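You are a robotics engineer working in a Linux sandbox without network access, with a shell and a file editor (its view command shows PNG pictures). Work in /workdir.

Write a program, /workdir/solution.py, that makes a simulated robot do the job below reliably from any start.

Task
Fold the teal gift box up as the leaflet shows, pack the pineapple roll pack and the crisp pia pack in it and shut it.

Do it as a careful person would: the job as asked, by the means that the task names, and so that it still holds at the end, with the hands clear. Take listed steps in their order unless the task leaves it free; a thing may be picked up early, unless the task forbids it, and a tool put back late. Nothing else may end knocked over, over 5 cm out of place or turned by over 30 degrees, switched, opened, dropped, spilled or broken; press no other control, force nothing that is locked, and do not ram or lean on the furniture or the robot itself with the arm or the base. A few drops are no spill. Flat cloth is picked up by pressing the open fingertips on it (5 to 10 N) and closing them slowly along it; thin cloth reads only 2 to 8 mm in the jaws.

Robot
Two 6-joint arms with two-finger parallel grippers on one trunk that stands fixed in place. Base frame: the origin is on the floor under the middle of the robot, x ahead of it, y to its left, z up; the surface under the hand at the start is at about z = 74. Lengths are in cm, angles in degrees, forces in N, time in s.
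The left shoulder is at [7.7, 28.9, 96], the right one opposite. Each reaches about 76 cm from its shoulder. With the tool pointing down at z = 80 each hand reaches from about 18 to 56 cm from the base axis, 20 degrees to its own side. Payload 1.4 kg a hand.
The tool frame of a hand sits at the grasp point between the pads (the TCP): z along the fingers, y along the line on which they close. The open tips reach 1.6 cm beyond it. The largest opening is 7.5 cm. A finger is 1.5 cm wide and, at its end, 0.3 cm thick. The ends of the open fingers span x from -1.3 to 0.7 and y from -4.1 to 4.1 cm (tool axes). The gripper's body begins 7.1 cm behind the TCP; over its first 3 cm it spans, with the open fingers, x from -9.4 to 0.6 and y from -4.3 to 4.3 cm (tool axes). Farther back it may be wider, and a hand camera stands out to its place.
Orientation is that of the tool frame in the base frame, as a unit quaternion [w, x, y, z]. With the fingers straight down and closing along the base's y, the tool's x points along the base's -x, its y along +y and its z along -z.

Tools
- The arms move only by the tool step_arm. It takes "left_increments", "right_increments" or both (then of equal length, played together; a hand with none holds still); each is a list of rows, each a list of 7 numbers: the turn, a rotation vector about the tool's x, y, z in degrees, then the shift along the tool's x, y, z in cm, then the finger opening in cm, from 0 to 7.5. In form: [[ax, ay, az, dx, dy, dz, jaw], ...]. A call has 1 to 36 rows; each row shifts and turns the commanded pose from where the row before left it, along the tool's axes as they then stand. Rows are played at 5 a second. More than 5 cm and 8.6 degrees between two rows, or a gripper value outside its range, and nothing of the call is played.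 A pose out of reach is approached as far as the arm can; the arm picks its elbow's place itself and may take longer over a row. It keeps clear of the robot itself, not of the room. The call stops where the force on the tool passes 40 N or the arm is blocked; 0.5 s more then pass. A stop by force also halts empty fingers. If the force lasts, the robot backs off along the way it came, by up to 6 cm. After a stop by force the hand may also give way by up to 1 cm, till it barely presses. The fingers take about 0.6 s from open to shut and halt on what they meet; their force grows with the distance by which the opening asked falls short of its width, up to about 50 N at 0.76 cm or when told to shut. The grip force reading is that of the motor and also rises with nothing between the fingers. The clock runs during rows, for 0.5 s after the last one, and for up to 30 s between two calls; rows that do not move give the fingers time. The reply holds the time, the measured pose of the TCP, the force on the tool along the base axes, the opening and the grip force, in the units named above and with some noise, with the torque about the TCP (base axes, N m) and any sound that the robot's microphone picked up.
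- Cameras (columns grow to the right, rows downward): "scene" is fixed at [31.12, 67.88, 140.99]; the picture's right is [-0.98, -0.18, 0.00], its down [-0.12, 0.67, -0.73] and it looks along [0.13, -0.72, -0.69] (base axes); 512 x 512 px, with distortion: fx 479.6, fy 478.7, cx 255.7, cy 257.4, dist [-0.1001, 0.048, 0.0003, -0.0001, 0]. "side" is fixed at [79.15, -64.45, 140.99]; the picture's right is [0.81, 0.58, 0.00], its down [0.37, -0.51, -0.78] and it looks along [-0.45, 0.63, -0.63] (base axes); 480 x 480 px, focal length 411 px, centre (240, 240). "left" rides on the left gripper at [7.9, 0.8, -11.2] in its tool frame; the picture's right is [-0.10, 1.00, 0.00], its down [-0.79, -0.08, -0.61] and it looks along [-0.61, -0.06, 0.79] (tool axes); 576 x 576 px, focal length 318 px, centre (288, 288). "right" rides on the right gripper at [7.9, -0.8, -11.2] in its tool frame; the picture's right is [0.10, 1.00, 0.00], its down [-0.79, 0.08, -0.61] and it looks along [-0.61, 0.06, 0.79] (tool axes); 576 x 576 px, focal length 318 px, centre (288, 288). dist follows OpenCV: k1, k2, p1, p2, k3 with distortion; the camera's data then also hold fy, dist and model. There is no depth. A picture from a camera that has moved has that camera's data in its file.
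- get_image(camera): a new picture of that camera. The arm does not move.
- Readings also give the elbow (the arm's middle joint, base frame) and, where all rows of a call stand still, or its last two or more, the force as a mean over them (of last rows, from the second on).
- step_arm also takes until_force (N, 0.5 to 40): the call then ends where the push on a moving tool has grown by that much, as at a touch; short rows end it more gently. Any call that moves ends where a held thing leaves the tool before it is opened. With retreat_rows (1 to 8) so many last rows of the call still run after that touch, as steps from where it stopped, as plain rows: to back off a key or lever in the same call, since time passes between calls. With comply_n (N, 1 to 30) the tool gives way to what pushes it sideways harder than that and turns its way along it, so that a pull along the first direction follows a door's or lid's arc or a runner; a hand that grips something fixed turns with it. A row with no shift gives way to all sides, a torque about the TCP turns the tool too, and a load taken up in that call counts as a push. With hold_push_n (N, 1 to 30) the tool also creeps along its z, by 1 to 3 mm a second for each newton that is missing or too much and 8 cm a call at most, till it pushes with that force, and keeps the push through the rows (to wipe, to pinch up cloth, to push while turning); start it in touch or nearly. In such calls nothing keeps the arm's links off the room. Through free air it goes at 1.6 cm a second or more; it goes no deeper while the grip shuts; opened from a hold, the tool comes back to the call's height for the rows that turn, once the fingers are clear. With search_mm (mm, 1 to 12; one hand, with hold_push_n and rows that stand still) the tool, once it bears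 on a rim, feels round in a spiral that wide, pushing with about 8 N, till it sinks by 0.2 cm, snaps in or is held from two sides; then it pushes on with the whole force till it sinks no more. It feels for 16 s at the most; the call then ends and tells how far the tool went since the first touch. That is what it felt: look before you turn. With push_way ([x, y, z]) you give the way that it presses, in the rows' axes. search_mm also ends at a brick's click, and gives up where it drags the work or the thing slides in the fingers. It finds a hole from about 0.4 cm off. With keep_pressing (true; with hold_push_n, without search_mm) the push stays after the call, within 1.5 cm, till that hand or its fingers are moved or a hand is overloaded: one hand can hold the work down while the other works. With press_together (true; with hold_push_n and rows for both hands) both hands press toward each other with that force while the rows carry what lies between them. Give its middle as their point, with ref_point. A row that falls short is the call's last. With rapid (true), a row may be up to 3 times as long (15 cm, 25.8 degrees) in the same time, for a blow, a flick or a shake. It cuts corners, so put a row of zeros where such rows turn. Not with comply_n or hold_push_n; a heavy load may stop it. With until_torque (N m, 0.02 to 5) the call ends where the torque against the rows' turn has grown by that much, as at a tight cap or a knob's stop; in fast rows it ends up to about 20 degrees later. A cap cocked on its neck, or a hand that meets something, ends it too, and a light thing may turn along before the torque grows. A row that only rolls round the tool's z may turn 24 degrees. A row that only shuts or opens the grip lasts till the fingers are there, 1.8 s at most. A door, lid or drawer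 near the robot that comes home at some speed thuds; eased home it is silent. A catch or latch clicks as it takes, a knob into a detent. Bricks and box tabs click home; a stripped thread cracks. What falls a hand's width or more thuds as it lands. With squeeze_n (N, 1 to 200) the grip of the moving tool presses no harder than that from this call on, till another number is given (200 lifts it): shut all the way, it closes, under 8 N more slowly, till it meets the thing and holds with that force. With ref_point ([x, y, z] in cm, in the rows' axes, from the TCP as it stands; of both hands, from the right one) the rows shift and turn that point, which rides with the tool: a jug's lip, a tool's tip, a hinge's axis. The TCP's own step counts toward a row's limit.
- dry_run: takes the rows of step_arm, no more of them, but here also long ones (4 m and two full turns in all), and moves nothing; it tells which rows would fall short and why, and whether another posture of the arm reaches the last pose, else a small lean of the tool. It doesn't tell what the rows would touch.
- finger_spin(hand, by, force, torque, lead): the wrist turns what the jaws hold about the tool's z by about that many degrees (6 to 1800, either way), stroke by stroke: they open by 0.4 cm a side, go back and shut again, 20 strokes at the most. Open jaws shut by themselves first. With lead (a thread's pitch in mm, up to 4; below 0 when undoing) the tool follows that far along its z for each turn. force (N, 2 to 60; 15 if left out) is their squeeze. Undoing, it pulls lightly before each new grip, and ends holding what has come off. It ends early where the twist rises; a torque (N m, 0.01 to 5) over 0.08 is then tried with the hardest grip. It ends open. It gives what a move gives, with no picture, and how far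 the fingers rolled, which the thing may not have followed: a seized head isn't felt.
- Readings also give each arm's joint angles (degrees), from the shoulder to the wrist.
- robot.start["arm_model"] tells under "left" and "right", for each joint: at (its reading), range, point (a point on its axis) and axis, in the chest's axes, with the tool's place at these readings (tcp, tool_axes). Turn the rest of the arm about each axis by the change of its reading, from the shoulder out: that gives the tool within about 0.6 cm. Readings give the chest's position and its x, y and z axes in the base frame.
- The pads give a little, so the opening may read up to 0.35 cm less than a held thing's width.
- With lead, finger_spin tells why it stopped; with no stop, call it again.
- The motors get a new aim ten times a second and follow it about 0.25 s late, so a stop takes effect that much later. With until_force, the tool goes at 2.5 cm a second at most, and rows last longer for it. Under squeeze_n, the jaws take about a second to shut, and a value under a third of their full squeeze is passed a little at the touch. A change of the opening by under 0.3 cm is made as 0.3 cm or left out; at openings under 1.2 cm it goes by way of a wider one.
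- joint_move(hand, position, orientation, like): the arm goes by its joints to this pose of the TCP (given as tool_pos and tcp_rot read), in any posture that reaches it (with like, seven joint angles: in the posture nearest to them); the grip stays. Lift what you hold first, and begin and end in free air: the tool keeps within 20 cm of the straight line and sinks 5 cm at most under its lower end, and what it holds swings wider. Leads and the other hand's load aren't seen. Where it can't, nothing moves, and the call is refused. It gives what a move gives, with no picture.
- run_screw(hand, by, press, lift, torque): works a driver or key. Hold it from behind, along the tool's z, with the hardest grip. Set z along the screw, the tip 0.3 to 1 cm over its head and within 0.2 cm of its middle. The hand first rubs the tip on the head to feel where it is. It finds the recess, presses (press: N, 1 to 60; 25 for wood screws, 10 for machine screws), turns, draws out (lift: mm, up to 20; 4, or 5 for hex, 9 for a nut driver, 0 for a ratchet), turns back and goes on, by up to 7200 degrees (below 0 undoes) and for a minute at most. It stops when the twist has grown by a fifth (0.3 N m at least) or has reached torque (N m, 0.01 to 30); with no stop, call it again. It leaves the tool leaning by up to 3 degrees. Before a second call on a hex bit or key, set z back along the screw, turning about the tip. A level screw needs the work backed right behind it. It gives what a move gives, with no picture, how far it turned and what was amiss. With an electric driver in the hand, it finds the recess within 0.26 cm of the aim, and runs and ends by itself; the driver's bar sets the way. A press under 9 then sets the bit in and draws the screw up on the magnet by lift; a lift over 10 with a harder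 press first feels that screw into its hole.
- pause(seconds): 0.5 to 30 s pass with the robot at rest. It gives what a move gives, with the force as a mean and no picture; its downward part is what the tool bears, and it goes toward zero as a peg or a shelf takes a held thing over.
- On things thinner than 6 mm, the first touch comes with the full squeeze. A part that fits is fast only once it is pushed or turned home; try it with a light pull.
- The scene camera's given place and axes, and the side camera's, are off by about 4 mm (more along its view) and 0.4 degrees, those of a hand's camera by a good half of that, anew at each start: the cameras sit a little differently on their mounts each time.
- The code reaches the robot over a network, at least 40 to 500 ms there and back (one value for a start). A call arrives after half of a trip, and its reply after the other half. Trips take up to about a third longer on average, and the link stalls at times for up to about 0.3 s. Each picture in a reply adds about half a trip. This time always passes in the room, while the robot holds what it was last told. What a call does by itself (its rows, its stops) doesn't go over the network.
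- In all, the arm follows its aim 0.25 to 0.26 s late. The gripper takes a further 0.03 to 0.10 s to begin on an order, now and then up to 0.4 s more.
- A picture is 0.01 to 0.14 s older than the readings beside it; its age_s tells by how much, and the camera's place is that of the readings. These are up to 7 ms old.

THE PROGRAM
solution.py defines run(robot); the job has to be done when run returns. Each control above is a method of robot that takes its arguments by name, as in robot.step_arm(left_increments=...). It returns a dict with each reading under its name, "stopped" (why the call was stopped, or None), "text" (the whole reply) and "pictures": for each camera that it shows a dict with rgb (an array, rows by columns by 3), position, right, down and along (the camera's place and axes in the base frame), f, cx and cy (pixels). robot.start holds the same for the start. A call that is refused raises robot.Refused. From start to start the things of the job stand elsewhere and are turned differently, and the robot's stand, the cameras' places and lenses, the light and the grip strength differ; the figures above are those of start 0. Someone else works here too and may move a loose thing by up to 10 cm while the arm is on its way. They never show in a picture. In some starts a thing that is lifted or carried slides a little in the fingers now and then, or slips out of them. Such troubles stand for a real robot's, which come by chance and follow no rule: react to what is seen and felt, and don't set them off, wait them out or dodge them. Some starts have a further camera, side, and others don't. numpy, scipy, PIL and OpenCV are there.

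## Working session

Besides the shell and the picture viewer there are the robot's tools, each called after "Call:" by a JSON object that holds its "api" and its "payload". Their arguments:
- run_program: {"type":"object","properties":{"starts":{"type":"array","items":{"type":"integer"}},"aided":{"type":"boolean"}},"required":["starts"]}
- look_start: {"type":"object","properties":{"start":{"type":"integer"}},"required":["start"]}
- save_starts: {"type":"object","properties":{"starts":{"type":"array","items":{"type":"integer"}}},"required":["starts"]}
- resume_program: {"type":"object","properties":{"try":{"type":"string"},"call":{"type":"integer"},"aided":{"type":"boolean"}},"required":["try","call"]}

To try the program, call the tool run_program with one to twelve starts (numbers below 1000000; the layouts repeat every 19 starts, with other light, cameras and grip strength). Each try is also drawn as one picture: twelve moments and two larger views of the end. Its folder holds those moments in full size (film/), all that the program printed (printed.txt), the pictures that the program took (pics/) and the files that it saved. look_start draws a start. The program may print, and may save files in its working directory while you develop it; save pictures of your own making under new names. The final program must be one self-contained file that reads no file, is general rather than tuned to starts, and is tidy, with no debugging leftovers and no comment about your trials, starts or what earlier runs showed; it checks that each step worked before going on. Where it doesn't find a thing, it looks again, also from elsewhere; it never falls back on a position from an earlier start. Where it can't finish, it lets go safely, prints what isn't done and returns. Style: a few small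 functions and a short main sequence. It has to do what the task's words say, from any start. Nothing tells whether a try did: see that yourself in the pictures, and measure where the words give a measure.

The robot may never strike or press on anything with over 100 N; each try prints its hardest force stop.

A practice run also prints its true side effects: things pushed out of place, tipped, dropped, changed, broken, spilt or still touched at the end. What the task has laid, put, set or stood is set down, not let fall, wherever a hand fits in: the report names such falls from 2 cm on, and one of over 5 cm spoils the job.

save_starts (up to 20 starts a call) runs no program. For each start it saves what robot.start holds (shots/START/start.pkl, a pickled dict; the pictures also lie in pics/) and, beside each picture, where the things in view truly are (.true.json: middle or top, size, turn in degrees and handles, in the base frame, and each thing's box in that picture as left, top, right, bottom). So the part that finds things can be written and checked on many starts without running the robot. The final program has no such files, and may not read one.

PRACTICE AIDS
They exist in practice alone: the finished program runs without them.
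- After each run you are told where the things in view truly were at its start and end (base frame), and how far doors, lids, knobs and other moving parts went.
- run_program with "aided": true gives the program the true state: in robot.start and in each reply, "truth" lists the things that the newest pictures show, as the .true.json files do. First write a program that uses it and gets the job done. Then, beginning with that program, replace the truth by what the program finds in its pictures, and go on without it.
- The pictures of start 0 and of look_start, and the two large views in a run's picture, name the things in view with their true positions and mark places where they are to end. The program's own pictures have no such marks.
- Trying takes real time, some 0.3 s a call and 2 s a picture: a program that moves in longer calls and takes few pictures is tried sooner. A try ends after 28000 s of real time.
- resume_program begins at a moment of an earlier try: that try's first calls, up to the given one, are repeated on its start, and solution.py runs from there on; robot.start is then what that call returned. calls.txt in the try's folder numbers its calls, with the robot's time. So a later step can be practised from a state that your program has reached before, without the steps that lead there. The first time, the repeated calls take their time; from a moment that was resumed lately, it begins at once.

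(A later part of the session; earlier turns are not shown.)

Call:
{"api": "run_program", "payload": {"starts": [5,6,8,9,11,13,16,17], "aided": true}}

```text
start 5: the program ran to its end; ended at 735 s after 495 calls; force stops 0; side effects: none; picture: runs/112_start5/film.png
truly, at the start (base frame, cm): teal gift box middle [31.3, 11.2, 74.1], turned -72.0 degrees; pineapple roll pack middle [36.8, 38.0, 74.9], turned 74.0 degrees; teal gift box inside top [31.7, 11.4, 74.3], turned -72.0 degrees; crisp pia pack middle [31.4, -27.5, 74.9], turned -92.0 degrees; teal gift box right front ear middle [26.3, -1.6, 74.1], turned to -0.0 degrees (shut 90.0, open 0.0); teal gift box right wall top middle [36.0, -2.8, 74.1], turned to 0.0 degrees (shut 90.0, open 0.0); teal gift box right outer wall middle [34.9, 0.4, 74.1], turned to -0.0 degrees (shut 90.0, open 0.0); teal gift box right inner wall middle [37.0, -6.0, 74.1], turned to 0.0 degrees (shut 90.0, open 0.0); teal gift box front wall middle [22.9, 8.4, 74.1], turned to 0.0 degrees (shut 90.0, open 0.0); teal gift box left wall top middle [26.7, 25.3, 74.1], turned to 0.0 degrees (shut 90.0, open 0.0); teal gift box left outer wall middle [27.8, 22.1, 74.1], turned to -0.0 degrees (shut 90.0, open 0.0); teal gift box left inner wall middle [25.7, 28.4, 74.1], turned to 0.0 degrees (shut 90.0, open 0.0); teal gift box left back ear middle [36.4, 24.1, 74.1], turned to 0.0 degrees (shut 90.0, open 0.0); teal gift box right back ear middle [43.1, 3.9, 74.1], turned to 0.0 degrees (shut 90.0, open 0.0); teal gift box left front ear middle [19.6, 18.5, 74.1], turned to -0.0 degrees (shut 90.0, open 0.0); teal gift box left lid wing middle [45.3, 25.8, 74.1], turned to 0.0 degrees (shut 90.0,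 open 0.0)
truly, at the end (base frame, cm): teal gift box middle [38.7, 5.6, 74.2], turned -110.0 degrees; pineapple roll pack middle [37.7, 39.9, 74.9], turned 0.0 degrees; teal gift box inside top [39.1, 5.5, 74.3], turned -110.0 degrees; crisp pia pack middle [38.1, -39.7, 74.9], turned 180.0 degrees; teal gift box left lid wing middle [47.5, 12.1, 86.0], turned to 30.1 degrees (shut 90.0, open 0.0); teal gift box left front ear middle [35.6, 18.0, 76.8], turned to -11.3 degrees (shut 90.0, open 0.0); teal gift box tuck flap middle [45.7, 3.1, 94.3], turned to -1.4 degrees (shut 90.0, open 0.0); teal gift box left inner wall middle [44.9, 22.5, 74.8], turned to 13.3 degrees (shut 90.0, open 0.0); teal gift box right lid wing middle [44.9, -4.8, 85.9], turned to -77.8 degrees (shut 90.0, open 0.0); teal gift box left wall top middle [43.8, 19.5, 74.1], turned to 0.0 degrees (shut 90.0, open 0.0); teal gift box left outer wall middle [42.6, 16.3, 74.2], turned to -0.0 degrees (shut 90.0, open 0.0); teal gift box right inner wall middle [32.5, -11.3, 74.8], turned to 11.7 degrees (shut 90.0, open 0.0); teal gift box lid middle [45.4, 3.2, 85.9], turned to 8.5 degrees (shut 90.0, open 0.0); teal gift box front wall middle [32.4, 7.9, 77.0], turned to 73.4 degrees (shut 90.0, open 0.0); teal gift box left back ear middle [48.8, 13.2, 76.9], turned to -10.6 degrees (shut 90.0, open 0.0); teal gift box right back ear middle [41.1, -6.6, 77.0], turned to -1.1 degrees (shut 90.0, open 0.0)
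truly, parts that move: teal gift box right front ear turns from 90 (shut) to 0 (open) degrees: -0 at the start, -26.2 to 12.6 on the way, -9.9 at the end; teal gift box right wall top turns from 90 (shut) to 0 (open) degrees: 0 at the start, 0 to 10.9 on the way, 0.5 at the end; teal gift box right outer wall turns from 90 (shut) to 0 (open) degrees: -0 at the start, -0.1 to 2.6 on the way, 0.3 at the end; teal gift box right inner wall turns from 90 (shut) to 0 (open) degrees: 0 at the start, 0 to 35.6 on the way, 11.7 at the end; teal gift box front wall turns from 90 (shut) to 0 (open) degrees: 0 at the start, 0 to 146.8 on the way, 73.4 at the end; teal gift box left wall top turns from 90 (shut) to 0 (open) degrees: 0 at the start, 0 to 10 on the way, 0 at the end; teal gift box left outer wall turns from 90 (shut) to 0 (open) degrees: -0 at the start, -0.2 to 1.3 on the way, -0 at the end; teal gift box left inner wall turns from 90 (shut) to 0 (open) degrees: 0 at the start, 0 to 38.9 on the way, 13.3 at the end
Trouble while trying to move the box into reach: left hand out of reach, approached as far as the arm can: row 1 (row 1: the arm can't take that pose from this posture; short by 0.0 cm and 4.0 degrees)
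Trouble while trying to fold the right ears in: the right hand is caught
STOP in fold_ears could not fold the right ears in

start 6: the program ran to its end; ended at 1234 s after 716 calls; force stops 0; side effects: gift nastar broken; picture: runs/112_start6/film.png
truly, at the start (base frame, cm): teal gift box middle [41.7, -7.7, 74.1], turned -83.0 degrees; pineapple roll pack middle [47.8, 19.1, 74.9], turned 153.0 degrees; teal gift box inside top [42.1, -7.7, 74.3], turned -83.0 degrees; crisp pia pack middle [57.2, -32.4, 74.9], turned -55.0 degrees; teal gift box left front ear middle [31.7, 1.8, 74.1], turned to -0.0 degrees (shut 90.0, open 0.0); teal gift box left wall top middle [40.0, 7.0, 74.1], turned to 0.0 degrees (shut 90.0, open 0.0); teal gift box left inner wall middle [39.6, 10.3, 74.1], turned to 0.0 degrees (shut 90.0, open 0.0); teal gift box left outer wall middle [40.4, 3.6, 74.1], turned to -0.0 degrees (shut 90.0, open 0.0); teal gift box front wall middle [32.9, -8.8, 74.1], turned to 0.0 degrees (shut 90.0, open 0.0); teal gift box left back ear middle [49.2, 3.9, 74.1], turned to 0.0 degrees (shut 90.0, open 0.0); teal gift box right front ear middle [34.2, -19.3, 74.1], turned to -0.0 degrees (shut 90.0, open 0.0); teal gift box back wall middle [50.6, -6.6, 74.1], turned to -0.0 degrees (shut 90.0, open 0.0); teal gift box right outer wall middle [43.1, -19.0, 74.1], turned to -0.0 degrees (shut 90.0, open 0.0); teal gift box left lid wing middle [58.3, 3.8, 74.1], turned to 0.0 degrees (shut 90.0, open 0.0); teal gift box right wall top middle [43.5, -22.4, 74.1], turned to 0.0 degrees (shut 90.0, open 0.0); teal gift box right back ear middle [51.8, -17.2, 74.1], turned to 0.0 degrees (shut 90.0, open 0.0)
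truly, at the end (base frame, cm): teal gift box middle [30.8, 3.0, 74.1], turned -96.0 degrees; pineapple roll pack middle [31.4, 3.4, 75.2], turned 174.0 degrees; teal gift box inside top [31.2, 3.0, 74.3], turned -96.0 degrees; crisp pia pack middle [31.4, 3.2, 77.0], turned -5.0 degrees; teal gift box left lid wing middle [34.3, 9.8, 85.7], turned to 92.9 degrees (shut 90.0, open 0.0); teal gift box left wall top middle [31.6, 11.0, 80.3], turned to 86.2 degrees (shut 90.0, open 0.0); teal gift box tuck flap middle [32.2, 2.9, 92.2], turned to 67.4 degrees (shut 90.0, open 0.0); teal gift box right lid wing middle [32.8, -4.3, 85.7], turned to 93.9 degrees (shut 90.0, open 0.0); teal gift box left outer wall middle [31.7, 11.3, 77.2], turned to 89.6 degrees (shut 90.0, open 0.0); teal gift box left inner wall middle [31.6, 10.6, 77.3], turned to 93.1 degrees (shut 90.0, open 0.0); teal gift box left front ear middle [28.3, 11.3, 77.1], turned to 89.5 degrees (shut 90.0, open 0.0); teal gift box lid middle [35.7, 2.5, 85.9], turned to 9.0 degrees (shut 90.0, open 0.0); teal gift box right wall top middle [29.9, -5.0, 80.3], turned to 86.0 degrees (shut 90.0, open 0.0); teal gift box right outer wall middle [29.9, -5.3, 77.2], turned to 89.6 degrees (shut 90.0, open 0.0); teal gift box right inner wall middle [30.0, -4.6, 77.3], turned to 93.3 degrees (shut 90.0, open 0.0); teal gift box right front ear middle [26.7, -4.6, 77.1], turned to 89.5 degrees (shut 90.0, open 0.0)
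truly, parts that move: teal gift box left front ear turns from 90 (shut) to 0 (open) degrees: -0 at the start, -24.8 to 159.1 on the way, 89.5 at the end; teal gift box left wall top turns from 90 (shut) to 0 (open) degrees: 0 at the start, 0 to 98.7 on the way, 86.2 at the end; teal gift box left inner wall turns from 90 (shut) to 0 (open) degrees: 0 at the start, 0 to 109.7 on the way, 93.1 at the end; teal gift box left outer wall turns from 90 (shut) to 0 (open) degrees: -0 at the start, -0.1 to 90.4 on the way, 89.6 at the end; teal gift box front wall turns from 90 (shut) to 0 (open) degrees: 0 at the start, 0 to 146.9 on the way, 89.6 at the end; teal gift box left back ear turns from 90 (shut) to 0 (open) degrees: 0 at the start, -26.7 to 160.5 on the way, 89.5 at the end; teal gift box right front ear turns from 90 (shut) to 0 (open) degrees: -0 at the start, -25.8 to 152.9 on the way, 89.5 at the end; teal gift box back wall turns from 90 (shut) to 0 (open) degrees: -0 at the start, -0 to 147.2 on the way, 90.1 at the end
Trouble while trying to shut the lid: the tuck flap has slipped from the finger
Trouble while trying to shut the lid: the tuck flap has slipped from the finger
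Trouble while trying to shut the lid: the tuck flap has slipped from the finger
STOP in close_box could not shut the lid

start 8: the program ran to its end; ended at 1074 s after 698 calls; force stops 0; side effects: none; picture: runs/112_start8/film.png
truly, at the start (base frame, cm): teal gift box middle [27.5, -6.9, 74.1], turned -68.0 degrees; pineapple roll pack middle [29.7, 28.3, 74.9], turned -104.0 degrees; teal gift box inside top [27.9, -6.8, 74.3], turned -68.0 degrees; crisp pia pack middle [49.8, -31.3, 74.9], turned -146.0 degrees; teal gift box right inner wall middle [34.3, -23.7, 74.1], turned to 0.0 degrees (shut 90.0, open 0.0); teal gift box right wall top middle [33.1, -20.6, 74.1], turned to 0.0 degrees (shut 90.0, open 0.0); teal gift box right outer wall middle [31.8, -17.5, 74.1], turned to -0.0 degrees (shut 90.0, open 0.0); teal gift box right back ear middle [39.7, -13.4, 74.1], turned to 0.0 degrees (shut 90.0, open 0.0); teal gift box right front ear middle [23.3, -20.1, 74.1], turned to -0.0 degrees (shut 90.0, open 0.0); teal gift box left outer wall middle [23.2, 3.7, 74.1], turned to -0.0 degrees (shut 90.0, open 0.0); teal gift box left wall top middle [22.0, 6.8, 74.1], turned to 0.0 degrees (shut 90.0, open 0.0); teal gift box left back ear middle [31.7, 6.2, 74.1], turned to 0.0 degrees (shut 90.0, open 0.0); teal gift box left inner wall middle [20.7, 9.9, 74.1], turned to 0.0 degrees (shut 90.0, open 0.0); teal gift box right lid wing middle [47.6, -8.9, 74.1], turned to 0.0 degrees (shut 90.0, open 0.0); teal gift box back wall middle [35.8, -3.5, 74.1], turned to -0.0 degrees (shut 90.0, open 0.0); teal gift box left front ear middle [15.4, -0.4, 74.1], turned to -0.0 degrees (shut 90.0, open 0.0)
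truly, at the end (base frame, cm): teal gift box right wall top middle [38.6, -8.5, 80.3], turned to 83.0 degrees (shut 90.0, open 0.0); teal gift box left wall top middle [35.8, 7.3, 80.3], turned to 84.4 degrees (shut 90.0, open 0.0); teal gift box right outer wall middle [38.7, -8.8, 77.2], turned to 89.6 degrees (shut 90.0, open 0.0); teal gift box right inner wall middle [38.6, -8.1, 77.3], turned to 96.3 degrees (shut 90.0, open 0.0); teal gift box left outer wall middle [35.8, 7.7, 77.2], turned to 89.6 degrees (shut 90.0, open 0.0); teal gift box left inner wall middle [35.9, 7.0, 77.3], turned to 94.9 degrees (shut 90.0, open 0.0); teal gift box left lid wing middle [36.0, 6.4, 77.8], turned to 93.7 degrees (shut 90.0, open 0.0); teal gift box lid middle [37.2, -0.6, 80.0], turned to 91.0 degrees (shut 90.0, open 0.0); teal gift box front wall middle [31.4, -1.6, 77.2], turned to 89.2 degrees (shut 90.0, open 0.0); teal gift box back wall middle [43.0, 0.5, 77.2], turned to 91.2 degrees (shut 90.0, open 0.0); gift box leaflet middle [70.8, -7.3, 87.3], turned -89.0 degrees
truly, parts that move: teal gift box right inner wall turns from 90 (shut) to 0 (open) degrees: 0 at the start, 0 to 107.1 on the way, 96.3 at the end; teal gift box right wall top turns from 90 (shut) to 0 (open) degrees: 0 at the start, 0 to 98.3 on the way, 83 at the end; teal gift box right outer wall turns from 90 (shut) to 0 (open) degrees: -0 at the start, -0.1 to 90.4 on the way, 89.6 at the end; teal gift box right back ear turns from 90 (shut) to 0 (open) degrees: 0 at the start, -22.5 to 158.8 on the way, 89.5 at the end; teal gift box right front ear turns from 90 (shut) to 0 (open) degrees: -0 at the start, -25.7 to 155.5 on the way, 89.5 at the end; teal gift box left outer wall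 turns from 90 (shut) to 0 (open) degrees: -0 at the start, -0.5 to 90.4 on the way, 89.6 at the end; teal gift box left wall top turns from 90 (shut) to 0 (open) degrees: 0 at the start, 0 to 98.9 on the way, 84.4 at the end; teal gift box left back ear turns from 90 (shut) to 0 (open) degrees: 0 at the start, -24.9 to 157.3 on the way, 89.5 at the end
Trouble while trying to shut the lid: the tuck flap has slipped from the finger

start 9: the program ran to its end; ended at 1193 s after 715 calls; force stops 0; side effects: none; picture: runs/112_start9/film.png
truly, at the start (base frame, cm): teal gift box middle [33.3, 14.0, 74.1], turned -105.0 degrees; pineapple roll pack middle [38.6, 42.9, 74.9], turned -148.0 degrees; teal gift box inside top [33.7, 13.8, 74.3], turned -105.0 degrees; crisp pia pack middle [37.7, -31.3, 74.9], turned 93.0 degrees; teal gift box left wall top middle [37.2, 28.2, 74.1], turned to 0.0 degrees (shut 90.0, open 0.0); teal gift box left inner wall middle [38.0, 31.4, 74.1], turned to 0.0 degrees (shut 90.0, open 0.0); teal gift box left front ear middle [27.6, 26.5, 74.1], turned to -0.0 degrees (shut 90.0, open 0.0); teal gift box left outer wall middle [36.3, 25.0, 74.1], turned to -0.0 degrees (shut 90.0, open 0.0); teal gift box left back ear middle [44.6, 21.9, 74.1], turned to 0.0 degrees (shut 90.0, open 0.0); teal gift box front wall middle [24.7, 16.3, 74.1], turned to 0.0 degrees (shut 90.0, open 0.0); teal gift box back wall middle [42.0, 11.6, 74.1], turned to -0.0 degrees (shut 90.0, open 0.0); teal gift box left lid wing middle [53.0, 18.4, 74.1], turned to 0.0 degrees (shut 90.0, open 0.0); teal gift box right front ear middle [22.0, 6.0, 74.1], turned to -0.0 degrees (shut 90.0, open 0.0); teal gift box right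 outer wall middle [30.3, 2.9, 74.1], turned to -0.0 degrees (shut 90.0, open 0.0); teal gift box lid middle [50.4, 9.3, 74.1], turned to -0.0 degrees (shut 90.0, open 0.0); teal gift box right back ear middle [39.1, 1.4, 74.1], turned to 0.0 degrees (shut 90.0, open 0.0)
truly, at the end (base frame, cm): teal gift box middle [28.7, -5.2, 74.1], turned -44.0 degrees; pineapple roll pack middle [29.2, -4.8, 75.2], turned -134.0 degrees; teal gift box inside top [29.0, -4.9, 74.3], turned -44.0 degrees; crisp pia pack middle [29.4, -5.1, 77.0], turned -134.0 degrees; teal gift box right lid wing middle [35.7, -8.2, 85.8], turned to 93.2 degrees (shut 90.0, open 0.0); teal gift box tuck flap middle [30.1, -3.8, 93.1], turned to 49.1 degrees (shut 90.0, open 0.0); teal gift box right wall top middle [34.4, -10.8, 80.3], turned to 85.0 degrees (shut 90.0, open 0.0); teal gift box right outer wall middle [34.6, -11.1, 77.2], turned to 89.6 degrees (shut 90.0, open 0.0); teal gift box lid middle [32.2, -1.6, 85.9], turned to 6.1 degrees (shut 90.0, open 0.0); teal gift box left lid wing middle [25.6, 1.7, 85.8], turned to 92.9 degrees (shut 90.0, open 0.0); teal gift box front wall middle [24.5, -9.5, 77.2], turned to 89.6 degrees (shut 90.0, open 0.0); teal gift box back wall middle [32.7, -1.1, 77.2], turned to 91.2 degrees (shut 90.0, open 0.0); teal gift box left wall top middle [22.9, 0.4, 80.3], turned to 84.9 degrees (shut 90.0, open 0.0); teal gift box left outer wall middle [22.7, 0.6, 77.2], turned to 89.6 degrees (shut 90.0, open 0.0); teal gift box left inner wall middle [23.2, 0.1, 77.3], turned to 94.4 degrees (shut 90.0, open 0.0)
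truly, parts that move: teal gift box left wall top turns from 90 (shut) to 0 (open) degrees: 0 at the start, 0 to 98.1 on the way, 84.9 at the end; teal gift box left inner wall turns from 90 (shut) to 0 (open) degrees: 0 at the start, 0 to 109.5 on the way, 94.4 at the end; teal gift box left front ear turns from 90 (shut) to 0 (open) degrees: -0 at the start, -25.3 to 158.2 on the way, 89.5 at the end; teal gift box left outer wall turns from 90 (shut) to 0 (open) degrees: -0 at the start, -0.1 to 90.4 on the way, 89.6 at the end; teal gift box left back ear turns from 90 (shut) to 0 (open) degrees: 0 at the start, -25.9 to 162.1 on the way, 89.5 at the end; teal gift box front wall turns from 90 (shut) to 0 (open) degrees: 0 at the start, 0 to 147.1 on the way, 89.6 at the end; teal gift box back wall turns from 90 (shut) to 0 (open) degrees: -0 at the start, -0 to 147 on the way, 91.2 at the end; teal gift box left lid wing turns from 90 (shut) to 0 (open) degrees: 0 at the start, 0 to 172 on the way, 92.9 at the end
Trouble while trying to shut the lid: the tuck flap has slipped from the finger
Trouble while trying to shut the lid: the tuck flap has slipped from the finger
Trouble while trying to shut the lid: the tuck flap has slipped from the finger
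STOP in close_box could not shut the lid

start 11: the program ran to its end; ended at 1307 s after 776 calls; force stops 0; side effects: none; picture: runs/112_start11/film.png
truly, at the start (base frame, cm): teal gift box middle [33.3, 8.8, 74.1], turned -84.0 degrees; pineapple roll pack middle [29.5, 43.4, 74.9], turned 21.0 degrees; teal gift box inside top [33.7, 8.9, 74.3], turned -84.0 degrees; crisp pia pack middle [33.8, -28.7, 74.9], turned -17.0 degrees; teal gift box right front ear middle [25.7, -2.7, 74.1], turned to -0.0 degrees (shut 90.0, open 0.0); teal gift box right wall top middle [35.0, -5.9, 74.1], turned to 0.0 degrees (shut 90.0, open 0.0); teal gift box right outer wall middle [34.6, -2.5, 74.1], turned to -0.0 degrees (shut 90.0, open 0.0); teal gift box right inner wall middle [35.3, -9.2, 74.1], turned to 0.0 degrees (shut 90.0, open 0.0); teal gift box left inner wall middle [31.3, 26.8, 74.1], turned to 0.0 degrees (shut 90.0, open 0.0); teal gift box front wall middle [24.5, 7.9, 74.1], turned to 0.0 degrees (shut 90.0, open 0.0); teal gift box left wall top middle [31.7, 23.5, 74.1], turned to 0.0 degrees (shut 90.0, open 0.0); teal gift box left outer wall middle [32.1, 20.2, 74.1], turned to -0.0 degrees (shut 90.0, open 0.0); teal gift box right back ear middle [43.3, -0.7, 74.1], turned to 0.0 degrees (shut 90.0, open 0.0); teal gift box left back ear middle [40.9, 20.4, 74.1], turned to 0.0 degrees (shut 90.0, open 0.0); teal gift box left front ear middle [23.4, 18.4, 74.1], turned to -0.0 degrees (shut 90.0, open 0.0); teal gift box back wall middle [42.2, 9.8, 74.1], turned to -0.0 degrees (shut 90.0, open 0.0)
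truly, at the end (base frame, cm): teal gift box middle [29.1, -5.3, 74.1], turned -45.0 degrees; pineapple roll pack middle [29.2, -4.5, 75.2], turned 43.0 degrees; teal gift box inside top [29.3, -5.0, 74.3], turned -45.0 degrees; crisp pia pack middle [29.4, -4.7, 77.0], turned 44.0 degrees; teal gift box right lid wing middle [36.0, -8.5, 85.6], turned to 89.7 degrees (shut 90.0, open 0.0); teal gift box tuck flap middle [30.2, -4.1, 93.0], turned to 49.0 degrees (shut 90.0, open 0.0); teal gift box right wall top middle [34.8, -10.9, 80.3], turned to 82.8 degrees (shut 90.0, open 0.0); teal gift box right outer wall middle [35.0, -11.1, 77.2], turned to 89.6 degrees (shut 90.0, open 0.0); teal gift box right inner wall middle [34.5, -10.6, 77.3], turned to 96.5 degrees (shut 90.0, open 0.0); teal gift box lid middle [32.5, -1.8, 85.9], turned to 8.1 degrees (shut 90.0, open 0.0); teal gift box front wall middle [24.9, -9.5, 77.2], turned to 89.6 degrees (shut 90.0, open 0.0); teal gift box left lid wing middle [25.9, 1.5, 85.6], turned to 96.1 degrees (shut 90.0, open 0.0); teal gift box back wall middle [33.2, -1.1, 77.2], turned to 91.2 degrees (shut 90.0, open 0.0); teal gift box left wall top middle [23.4, 0.4, 80.3], turned to 81.8 degrees (shut 90.0, open 0.0); teal gift box left outer wall middle [23.1, 0.6, 77.2], turned to 89.6 degrees (shut 90.0, open 0.0); teal gift box left inner wall middle [23.6, 0.1, 77.3], turned to 97.4 degrees (shut 90.0, open 0.0)
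truly, parts that move: teal gift box right front ear turns from 90 (shut) to 0 (open) degrees: -0 at the start, -26.2 to 148.7 on the way, 89.5 at the end; teal gift box right wall top turns from 90 (shut) to 0 (open) degrees: 0 at the start, 0 to 98.3 on the way, 82.8 at the end; teal gift box right outer wall turns from 90 (shut) to 0 (open) degrees: -0 at the start, -0.1 to 90.4 on the way, 89.6 at the end; teal gift box right inner wall turns from 90 (shut) to 0 (open) degrees: 0 at the start, 0 to 97.9 on the way, 96.5 at the end; teal gift box left inner wall turns from 90 (shut) to 0 (open) degrees: 0 at the start, 0 to 109.2 on the way, 97.4 at the end; teal gift box front wall turns from 90 (shut) to 0 (open) degrees: 0 at the start, 0 to 147.6 on the way, 89.6 at the end; teal gift box left wall top turns from 90 (shut) to 0 (open) degrees: 0 at the start, 0 to 98 on the way, 81.8 at the end; teal gift box left outer wall turns from 90 (shut) to 0 (open) degrees: -0 at the start, -0.1 to 90.4 on the way, 89.6 at the end
Trouble while trying to stand the front wall up: right hand out of reach, approached as far as the arm can: row 1 (row 1: the arm can't take that pose from this posture; short by 0.0 cm and 3.0 degrees)
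Trouble while trying to shut the lid: the tuck flap has slipped from the finger
Trouble while trying to shut the lid: the tuck flap has slipped from the finger
Trouble while trying to shut the lid: the tuck flap has slipped from the finger
STOP in close_box could not shut the lid

start 13: the program ran to its end; ended at 624 s after 436 calls; force stops 0; side effects: none; picture: runs/112_start13/film.png
truly, at the start (base frame, cm): teal gift box middle [39.0, 6.1, 74.1], turned -84.0 degrees; pineapple roll pack middle [51.3, 38.8, 74.9], turned 54.0 degrees; teal gift box inside top [39.4, 6.1, 74.3], turned -84.0 degrees; crisp pia pack middle [45.7, -29.1, 74.9], turned -45.0 degrees; teal gift box left outer wall middle [37.8, 17.4, 74.1], turned to -0.0 degrees (shut 90.0, open 0.0); teal gift box left wall top middle [37.5, 20.8, 74.1], turned to 0.0 degrees (shut 90.0, open 0.0); teal gift box right front ear middle [31.3, -5.4, 74.1], turned to -0.0 degrees (shut 90.0, open 0.0); teal gift box left inner wall middle [37.1, 24.1, 74.1], turned to 0.0 degrees (shut 90.0, open 0.0); teal gift box left front ear middle [29.1, 15.8, 74.1], turned to -0.0 degrees (shut 90.0, open 0.0); teal gift box right wall top middle [40.5, -8.6, 74.1], turned to 0.0 degrees (shut 90.0, open 0.0); teal gift box right inner wall middle [40.9, -11.9, 74.1], turned to 0.0 degrees (shut 90.0, open 0.0); teal gift box right outer wall middle [40.2, -5.2, 74.1], turned to -0.0 degrees (shut 90.0, open 0.0); teal gift box left back ear middle [46.7, 17.6, 74.1], turned to 0.0 degrees (shut 90.0, open 0.0); teal gift box front wall middle [30.1, 5.2, 74.1], turned to 0.0 degrees (shut 90.0, open 0.0); teal gift box back wall middle [47.9, 7.0, 74.1], turned to -0.0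 degrees (shut 90.0, open 0.0); teal gift box right back ear middle [48.9, -3.6, 74.1], turned to 0.0 degrees (shut 90.0, open 0.0)
truly, at the end (base frame, cm): teal gift box middle [41.2, 3.3, 74.2], turned -90.0 degrees; pineapple roll pack middle [37.7, 39.7, 74.9], turned 0.0 degrees; teal gift box inside top [41.6, 3.3, 74.3], turned -90.0 degrees; crisp pia pack middle [37.4, -39.4, 74.9], turned 0.0 degrees; teal gift box left lid wing middle [48.1, 12.6, 86.1], turned to 12.8 degrees (shut 90.0, open 0.0); teal gift box left front ear middle [34.1, 13.8, 76.8], turned to -11.2 degrees (shut 90.0, open 0.0); teal gift box left inner wall middle [41.2, 21.3, 74.8], turned to 11.5 degrees (shut 90.0, open 0.0); teal gift box left wall top middle [41.2, 18.0, 74.2], turned to 0.3 degrees (shut 90.0, open 0.0); teal gift box right inner wall middle [41.1, -14.8, 75.0], turned to 14.6 degrees (shut 90.0, open 0.0); teal gift box tuck flap middle [49.6, 3.2, 94.2], turned to -1.1 degrees (shut 90.0, open 0.0); teal gift box right lid wing middle [46.4, -4.6, 86.3], turned to 74.3 degrees (shut 90.0, open 0.0); teal gift box left outer wall middle [41.2, 14.7, 74.2], turned to 0.0 degrees (shut 90.0, open 0.0); teal gift box left back ear middle [48.0, 13.8, 77.0], turned to -12.1 degrees (shut 90.0, open 0.0); teal gift box lid middle [48.6, 3.2, 85.9], turned to 0.8 degrees (shut 90.0, open 0.0); teal gift box right wall top middle [41.1, -11.5, 74.2], turned to 0.9 degrees (shut 90.0, open 0.0); teal gift box right front ear middle [37.1, -4.9, 77.6], turned to 86.1 degrees (shut 90.0, open 0.0)
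truly, parts that move: teal gift box left outer wall turns from 90 (shut) to 0 (open) degrees: -0 at the start, -0.2 to 0.5 on the way, 0 at the end; teal gift box left wall top turns from 90 (shut) to 0 (open) degrees: 0 at the start, 0 to 11.6 on the way, 0.3 at the end; teal gift box right front ear turns from 90 (shut) to 0 (open) degrees: -0 at the start, -27.1 to 157.5 on the way, 86.1 at the end; teal gift box left inner wall turns from 90 (shut) to 0 (open) degrees: 0 at the start, 0 to 35.6 on the way, 11.5 at the end; teal gift box left front ear turns from 90 (shut) to 0 (open) degrees: -0 at the start, -24.4 to -0 on the way, -11.2 at the end; teal gift box right wall top turns from 90 (shut) to 0 (open) degrees: 0 at the start, 0 to 5.2 on the way, 0.9 at the end; teal gift box right inner wall turns from 90 (shut) to 0 (open) degrees: 0 at the start, 0 to 40.2 on the way, 14.6 at the end; teal gift box right outer wall turns from 90 (shut) to 0 (open) degrees: -0 at the start, -1.8 to 4.3 on the way, -0.1 at the end
Trouble while trying to fold the left ears in: the lid is not between the fingers
Trouble while trying to fold the left ears in: the lid is not between the fingers
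Trouble while trying to fold the left ears in: the lid is not between the fingers
STOP in fold_ears could not fold the left ears in

start 16: the program ran to its end; ended at 956 s after 564 calls; force stops 0; side effects: none; picture: runs/112_start16/film.png
truly, at the start (base frame, cm): teal gift box middle [29.3, 4.9, 74.1], turned -99.0 degrees; pineapple roll pack middle [49.7, 23.1, 74.9], turned 147.0 degrees; teal gift box inside top [29.7, 4.9, 74.3], turned -99.0 degrees; crisp pia pack middle [43.3, -23.2, 74.9], turned 15.0 degrees; teal gift box right back ear middle [36.5, -6.9, 74.1], turned to 0.0 degrees (shut 90.0, open 0.0); teal gift box left back ear middle [39.6, 14.1, 74.1], turned to 0.0 degrees (shut 90.0, open 0.0); teal gift box right outer wall middle [27.6, -6.3, 74.1], turned to -0.0 degrees (shut 90.0, open 0.0); teal gift box left outer wall middle [31.0, 16.2, 74.1], turned to -0.0 degrees (shut 90.0, open 0.0); teal gift box right wall top middle [27.1, -9.7, 74.1], turned to 0.0 degrees (shut 90.0, open 0.0); teal gift box left wall top middle [31.5, 19.6, 74.1], turned to 0.0 degrees (shut 90.0, open 0.0); teal gift box right inner wall middle [26.6, -13.0, 74.1], turned to 0.0 degrees (shut 90.0, open 0.0); teal gift box left inner wall middle [32.0, 22.8, 74.1], turned to 0.0 degrees (shut 90.0, open 0.0); teal gift box right lid wing middle [45.6, -7.1, 74.1], turned to 0.0 degrees (shut 90.0, open 0.0); teal gift box back wall middle [38.2, 3.6, 74.1], turned to -0.0 degrees (shut 90.0, open 0.0); teal gift box left lid wing middle [48.4, 11.6, 74.1], turned to 0.0 degrees (shut 90.0, open 0.0); teal gift box left front ear middle [22.2, 16.7, 74.1], turned to -0.0 degrees (shut 90.0, open 0.0)
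truly, at the end (base frame, cm): teal gift box middle [45.8, 0.6, 74.1], turned -87.0 degrees; pineapple roll pack middle [38.2, 39.8, 74.9], turned -180.0 degrees; teal gift box inside top [46.2, 0.6, 74.3], turned -87.0 degrees; crisp pia pack middle [38.5, -39.7, 74.9], turned 0.0 degrees; teal gift box left inner wall middle [45.1, 14.2, 78.9], turned to 58.2 degrees (shut 90.0, open 0.0); teal gift box left lid wing middle [51.2, 10.3, 86.1], turned to 6.7 degrees (shut 90.0, open 0.0); teal gift box left wall top middle [45.1, 15.1, 75.8], turned to 39.3 degrees (shut 90.0, open 0.0); teal gift box right lid wing middle [51.8, -8.5, 86.1], turned to 14.4 degrees (shut 90.0, open 0.0); teal gift box right inner wall middle [46.6, -17.4, 75.0], turned to 13.2 degrees (shut 90.0, open 0.0); teal gift box left front ear middle [42.0, 8.6, 77.1], turned to 85.5 degrees (shut 90.0, open 0.0); teal gift box right front ear middle [42.8, -7.8, 77.1], turned to 82.8 degrees (shut 90.0, open 0.0); teal gift box left outer wall middle [45.2, 11.9, 74.8], turned to 12.9 degrees (shut 90.0, open 0.0); teal gift box right wall top middle [46.4, -14.2, 74.2], turned to 0.6 degrees (shut 90.0, open 0.0); teal gift box tuck flap middle [52.0, 0.9, 94.4], turned to -1.0 degrees (shut 90.0, open 0.0); teal gift box left back ear middle [48.8, 8.4, 77.1], turned to 97.2 degrees (shut 90.0, open 0.0); teal gift box right outer wall middle [46.3, -10.8, 74.2], turned to 0.6 degrees (shut 90.0, open 0.0)
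truly, parts that move: teal gift box right back ear turns from 90 (shut) to 0 (open) degrees: 0 at the start, -24.5 to 156.7 on the way, 85.7 at the end; teal gift box left back ear turns from 90 (shut) to 0 (open) degrees: 0 at the start, -27 to 169.1 on the way, 97.2 at the end; teal gift box right outer wall turns from 90 (shut) to 0 (open) degrees: -0 at the start, -1.8 to 2.7 on the way, 0.6 at the end; teal gift box left outer wall turns from 90 (shut) to 0 (open) degrees: -0 at the start, -0.1 to 90.5 on the way, 12.9 at the end; teal gift box right wall top turns from 90 (shut) to 0 (open) degrees: 0 at the start, 0 to 10.7 on the way, 0.6 at the end; teal gift box left wall top turns from 90 (shut) to 0 (open) degrees: 0 at the start, 0 to 87.3 on the way, 39.3 at the end; teal gift box right inner wall turns from 90 (shut) to 0 (open) degrees: 0 at the start, 0 to 37.7 on the way, 13.2 at the end; teal gift box left inner wall turns from 90 (shut) to 0 (open) degrees: 0 at the start, 0 to 126 on the way, 58.2 at the end
STOP in fold_sides could not latch the left side

start 17: the program ran to its end; ended at 1168 s after 696 calls; force stops 0; side effects: none; picture: runs/112_start17/film.png
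truly, at the start (base frame, cm): teal gift box middle [28.4, 9.1, 74.1], turned -111.0 degrees; pineapple roll pack middle [35.7, 41.0, 74.9], turned -96.0 degrees; teal gift box inside top [28.7, 8.9, 74.3], turned -111.0 degrees; crisp pia pack middle [52.5, -18.5, 74.9], turned -82.0 degrees; teal gift box left inner wall middle [34.9, 26.0, 74.1], turned to 0.0 degrees (shut 90.0, open 0.0); teal gift box left front ear middle [23.9, 22.1, 74.1], turned to -0.0 degrees (shut 90.0, open 0.0); teal gift box left wall top middle [33.7, 22.9, 74.1], turned to 0.0 degrees (shut 90.0, open 0.0); teal gift box left outer wall middle [32.4, 19.7, 74.1], turned to -0.0 degrees (shut 90.0, open 0.0); teal gift box left back ear middle [40.4, 15.8, 74.1], turned to 0.0 degrees (shut 90.0, open 0.0); teal gift box front wall middle [20.0, 12.3, 74.1], turned to 0.0 degrees (shut 90.0, open 0.0); teal gift box back wall middle [36.7, 5.8, 74.1], turned to -0.0 degrees (shut 90.0, open 0.0); teal gift box left lid wing middle [48.4, 11.5, 74.1], turned to 0.0 degrees (shut 90.0, open 0.0); teal gift box right front ear middle [16.3, 2.3, 74.1], turned to -0.0 degrees (shut 90.0, open 0.0); teal gift box right outer wall middle [24.3, -1.6, 74.1], turned to -0.0 degrees (shut 90.0, open 0.0); teal gift box lid middle [44.9, 2.7, 74.1], turned to -0.0 degrees (shut 90.0, open 0.0); teal gift box right back ear middle [32.8, -4.0, 74.1], turned to 0.0 degrees (shut 90.0, open 0.0)
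truly, at the end (base frame, cm): teal gift box middle [36.7, 0.3, 74.1], turned -80.0 degrees; teal gift box inside top [37.1, 0.3, 74.3], turned -80.0 degrees; crisp pia pack middle [37.3, 0.2, 77.0], turned 10.0 degrees; teal gift box left lid wing middle [35.8, 7.4, 83.4], turned to 91.5 degrees (shut 90.0, open 0.0); teal gift box right lid wing middle [38.3, -6.6, 83.4], turned to 94.3 degrees (shut 90.0, open 0.0); teal gift box left wall top middle [35.3, 8.2, 80.3], turned to 86.5 degrees (shut 90.0, open 0.0); teal gift box right wall top middle [38.1, -7.6, 80.3], turned to 88.4 degrees (shut 90.0, open 0.0); teal gift box tuck flap middle [32.7, -0.4, 89.3], turned to 49.0 degrees (shut 90.0, open 0.0); teal gift box left outer wall middle [35.2, 8.5, 77.2], turned to 89.6 degrees (shut 90.0, open 0.0); teal gift box right front ear middle [34.9, -8.2, 77.1], turned to 89.5 degrees (shut 90.0, open 0.0); teal gift box left inner wall middle [35.4, 7.8, 77.3], turned to 92.8 degrees (shut 90.0, open 0.0); teal gift box right outer wall middle [38.2, -8.0, 77.2], turned to 89.6 degrees (shut 90.0, open 0.0); teal gift box right inner wall middle [38.0, -7.3, 77.3], turned to 90.9 degrees (shut 90.0, open 0.0); teal gift box lid middle [38.9, 0.7, 84.7], turned to 37.4 degrees (shut 90.0, open 0.0); teal gift box front wall middle [30.9, -0.8, 77.2], turned to 89.6 degrees (shut 90.0, open 0.0); teal gift box back wall middle [42.4, 1.3, 77.2], turned to 91.2 degrees (shut 90.0, open 0.0)
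truly, parts that move: teal gift box left inner wall turns from 90 (shut) to 0 (open) degrees: 0 at the start, 0 to 109.4 on the way, 92.8 at the end; teal gift box left front ear turns from 90 (shut) to 0 (open) degrees: -0 at the start, -27.4 to 157.7 on the way, 89.5 at the end; teal gift box left wall top turns from 90 (shut) to 0 (open) degrees: 0 at the start, 0 to 98.8 on the way, 86.5 at the end; teal gift box left outer wall turns from 90 (shut) to 0 (open) degrees: -0 at the start, -0.1 to 90.4 on the way, 89.6 at the end; teal gift box left back ear turns from 90 (shut) to 0 (open) degrees: 0 at the start, -23.9 to 157.2 on the way, 89.5 at the end; teal gift box front wall turns from 90 (shut) to 0 (open) degrees: 0 at the start, 0 to 147.7 on the way, 89.6 at the end; teal gift box back wall turns from 90 (shut) to 0 (open) degrees: -0 at the start, -0 to 146.2 on the way, 91.2 at the end; teal gift box left lid wing turns from 90 (shut) to 0 (open) degrees: 0 at the start, 0 to 168.6 on the way, 91.5 at the end
Trouble while trying to shut the lid: the tuck flap has slipped from the finger
Trouble while trying to shut the lid: the tuck flap has slipped from the finger
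Trouble while trying to shut the lid: the tuck flap has slipped from the finger
STOP in close_box could not shut the lid
```

```bash
cd /workdir; dev/lc 112
```

```text
--- 112_start11
== close_box after call 650 t=1060.7
#656 hold_tuck [42.3 0. -1. ] tk=4.
#663 bend_tuck [42.6 -0. 0.2] tilt 2.0 tk=83.
#679 guide_tuck [38.4 -0.3 10. ] lid=11/7 tk=100/49
#691 close_box [37.1 -0.4 12.8] lid=9/6 tk=48.
#700 hold_tuck [37.1 -0.4 13. ] lid=9/6 tk=48.
#706 bend_tuck [37.6 -0.2 15.8] tilt 2.0 lid=4. tk=84/81
#721 guide_tuck [33.7 -1.9 26.6] lid=9. tk=127?/49
#733 close_box [32.6 -2.1 29.4] lid=9/6 tk=49.
#741 hold_tuck [32.6 -2.1 29.3] lid=9/6 tk=49.
#747 bend_tuck [33. -1.9 32.1] tilt 2.0 lid=6. tk=82.
#761 guide_tuck [30. -4.8 42.4] lid=12. tk=122?/49
#773 close_box [29. -5.3 45.2] lid=11/8 tk=49.
== STOP could not shut the lid
--- 112_start13
--- 112_start16
--- 112_start17
== close_box after call 602 t=976.7
#608 hold_tuck [41.4 0. 0.5]
#615 bend_tuck [41.5 -0.1 2.5] tk=83.
#630 guide_tuck [37.8 -0.6 10.7] lid=15/12 tk=125/49
#642 close_box [36.5 -0.5 13.9] lid=12. tk=48.
#651 guide_tuck [39.2 0. 8.8] lid=45. tk=74.
#663 close_box [39.1 0. 9.3] lid=26. tk=113/49
#673 back_up [38.8 0.1 7.7] lid=32. tk=49/52
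#681 guide_tuck [38.8 -0.1 7.6] lid=64. tk=50.
#693 close_box [37.1 0. 10.4] lid=40/37 tk=48.
== STOP could not shut the lid
--- 112_start5
--- 112_start6
== close_box after call 590 t=993.7
#596 hold_tuck [42.2 0.2 -0.2] tk=6.
#603 bend_tuck [42.1 0.3 1.3] tk=90/86
#619 guide_tuck [37.8 -0.5 9.8] lid=10/6 tk=119/50
#631 close_box [36.5 -0.4 12.6] lid=7/4 tk=49.
#640 hold_tuck [37.1 -0.4 12.5] lid=7. tk=49.
#646 bend_tuck [37.4 -0.3 14.4] tk=85.
#660 guide_tuck [33.5 -1.8 23.4] lid=11/8 tk=120?/50
#672 close_box [32.3 -2.1 26.7] lid=10/7 tk=50.
#681 guide_tuck [32.5 -2.1 25.9] lid=27. tk=117.
#688 guide_tuck [32.5 -2.1 25.9] lid=26. tk=122?/128
#694 back_up [32.4 -2.2 24.3] lid=27/23 tk=122/128
#701 guide_tuck [32.5 -2.4 21.1] lid=22/16 tk=119?/143
#713 close_box [31.1 2.6 -6.2] lid=10. tk=114?/67
== STOP could not shut the lid
--- 112_start8
== close_box after call 604 t=899.2
#610 hold_tuck [42.4 -0.2 -1.3]
#617 bend_tuck [42.3 -0.3 0.7] tilt 2.0 tk=86.
#633 guide_tuck [38.6 -0.6 10. ] lid=13/9 tk=122/50
#645 close_box [37.5 -0.5 13. ] lid=12/8 tk=49.
#654 guide_tuck [37.5 -0.6 13.1] lid=27. tk=116.
#659 guide_tuck [37.5 -0.6 12.9] lid=31. tk=115/120
#666 back_up [37.3 -0.6 12.1] lid=30. tk=115/121
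#673 guide_tuck [37.3 -0.6 12.3] lid=50/46 tk=126?/123
#680 guide_tuck [37.2 -0.6 12.2] lid=66. tk=115/124
#685 shut_lid [37.1 -0.5 10.9] lid=75. tk=97?/101
#695 shut_lid [37.1 -0.6 10.4] lid=109/91 tk=73/89
== end after call 698 t=1073.6
--- 112_start9
== close_box after call 593 t=957.0
#598 hold_tuck [42. 0.1 -0.1] tk=5.
#605 bend_tuck [42.5 -0. 2.1] tk=114/85
#619 guide_tuck [38.3 -0.3 11.1] lid=8. tk=121/49
#631 close_box [37. -0.3 14.4] lid=7/4 tk=49.
#640 hold_tuck [37.3 -0.5 14. ] lid=7/4 tk=49.
#646 bend_tuck [37.7 -0.2 16.8] tilt 2.0 lid=4. tk=85/82
#660 guide_tuck [33.7 -1.7 28. ] lid=9/6 tk=115?/49
#672 close_box [32.5 -2.2 31.4] lid=8/5 tk=49.
#680 hold_tuck [32.4 -2.1 31.1] lid=8/5 tk=49.
#686 bend_tuck [32.9 -1.8 33.2] tilt 2.0 lid=4. tk=87/82
#700 guide_tuck [29.4 -4.5 42.6] lid=10. tk=120/49
#712 close_box [28.6 -5.2 45. ] lid=9/6 tk=49.
== STOP could not shut the lid
```

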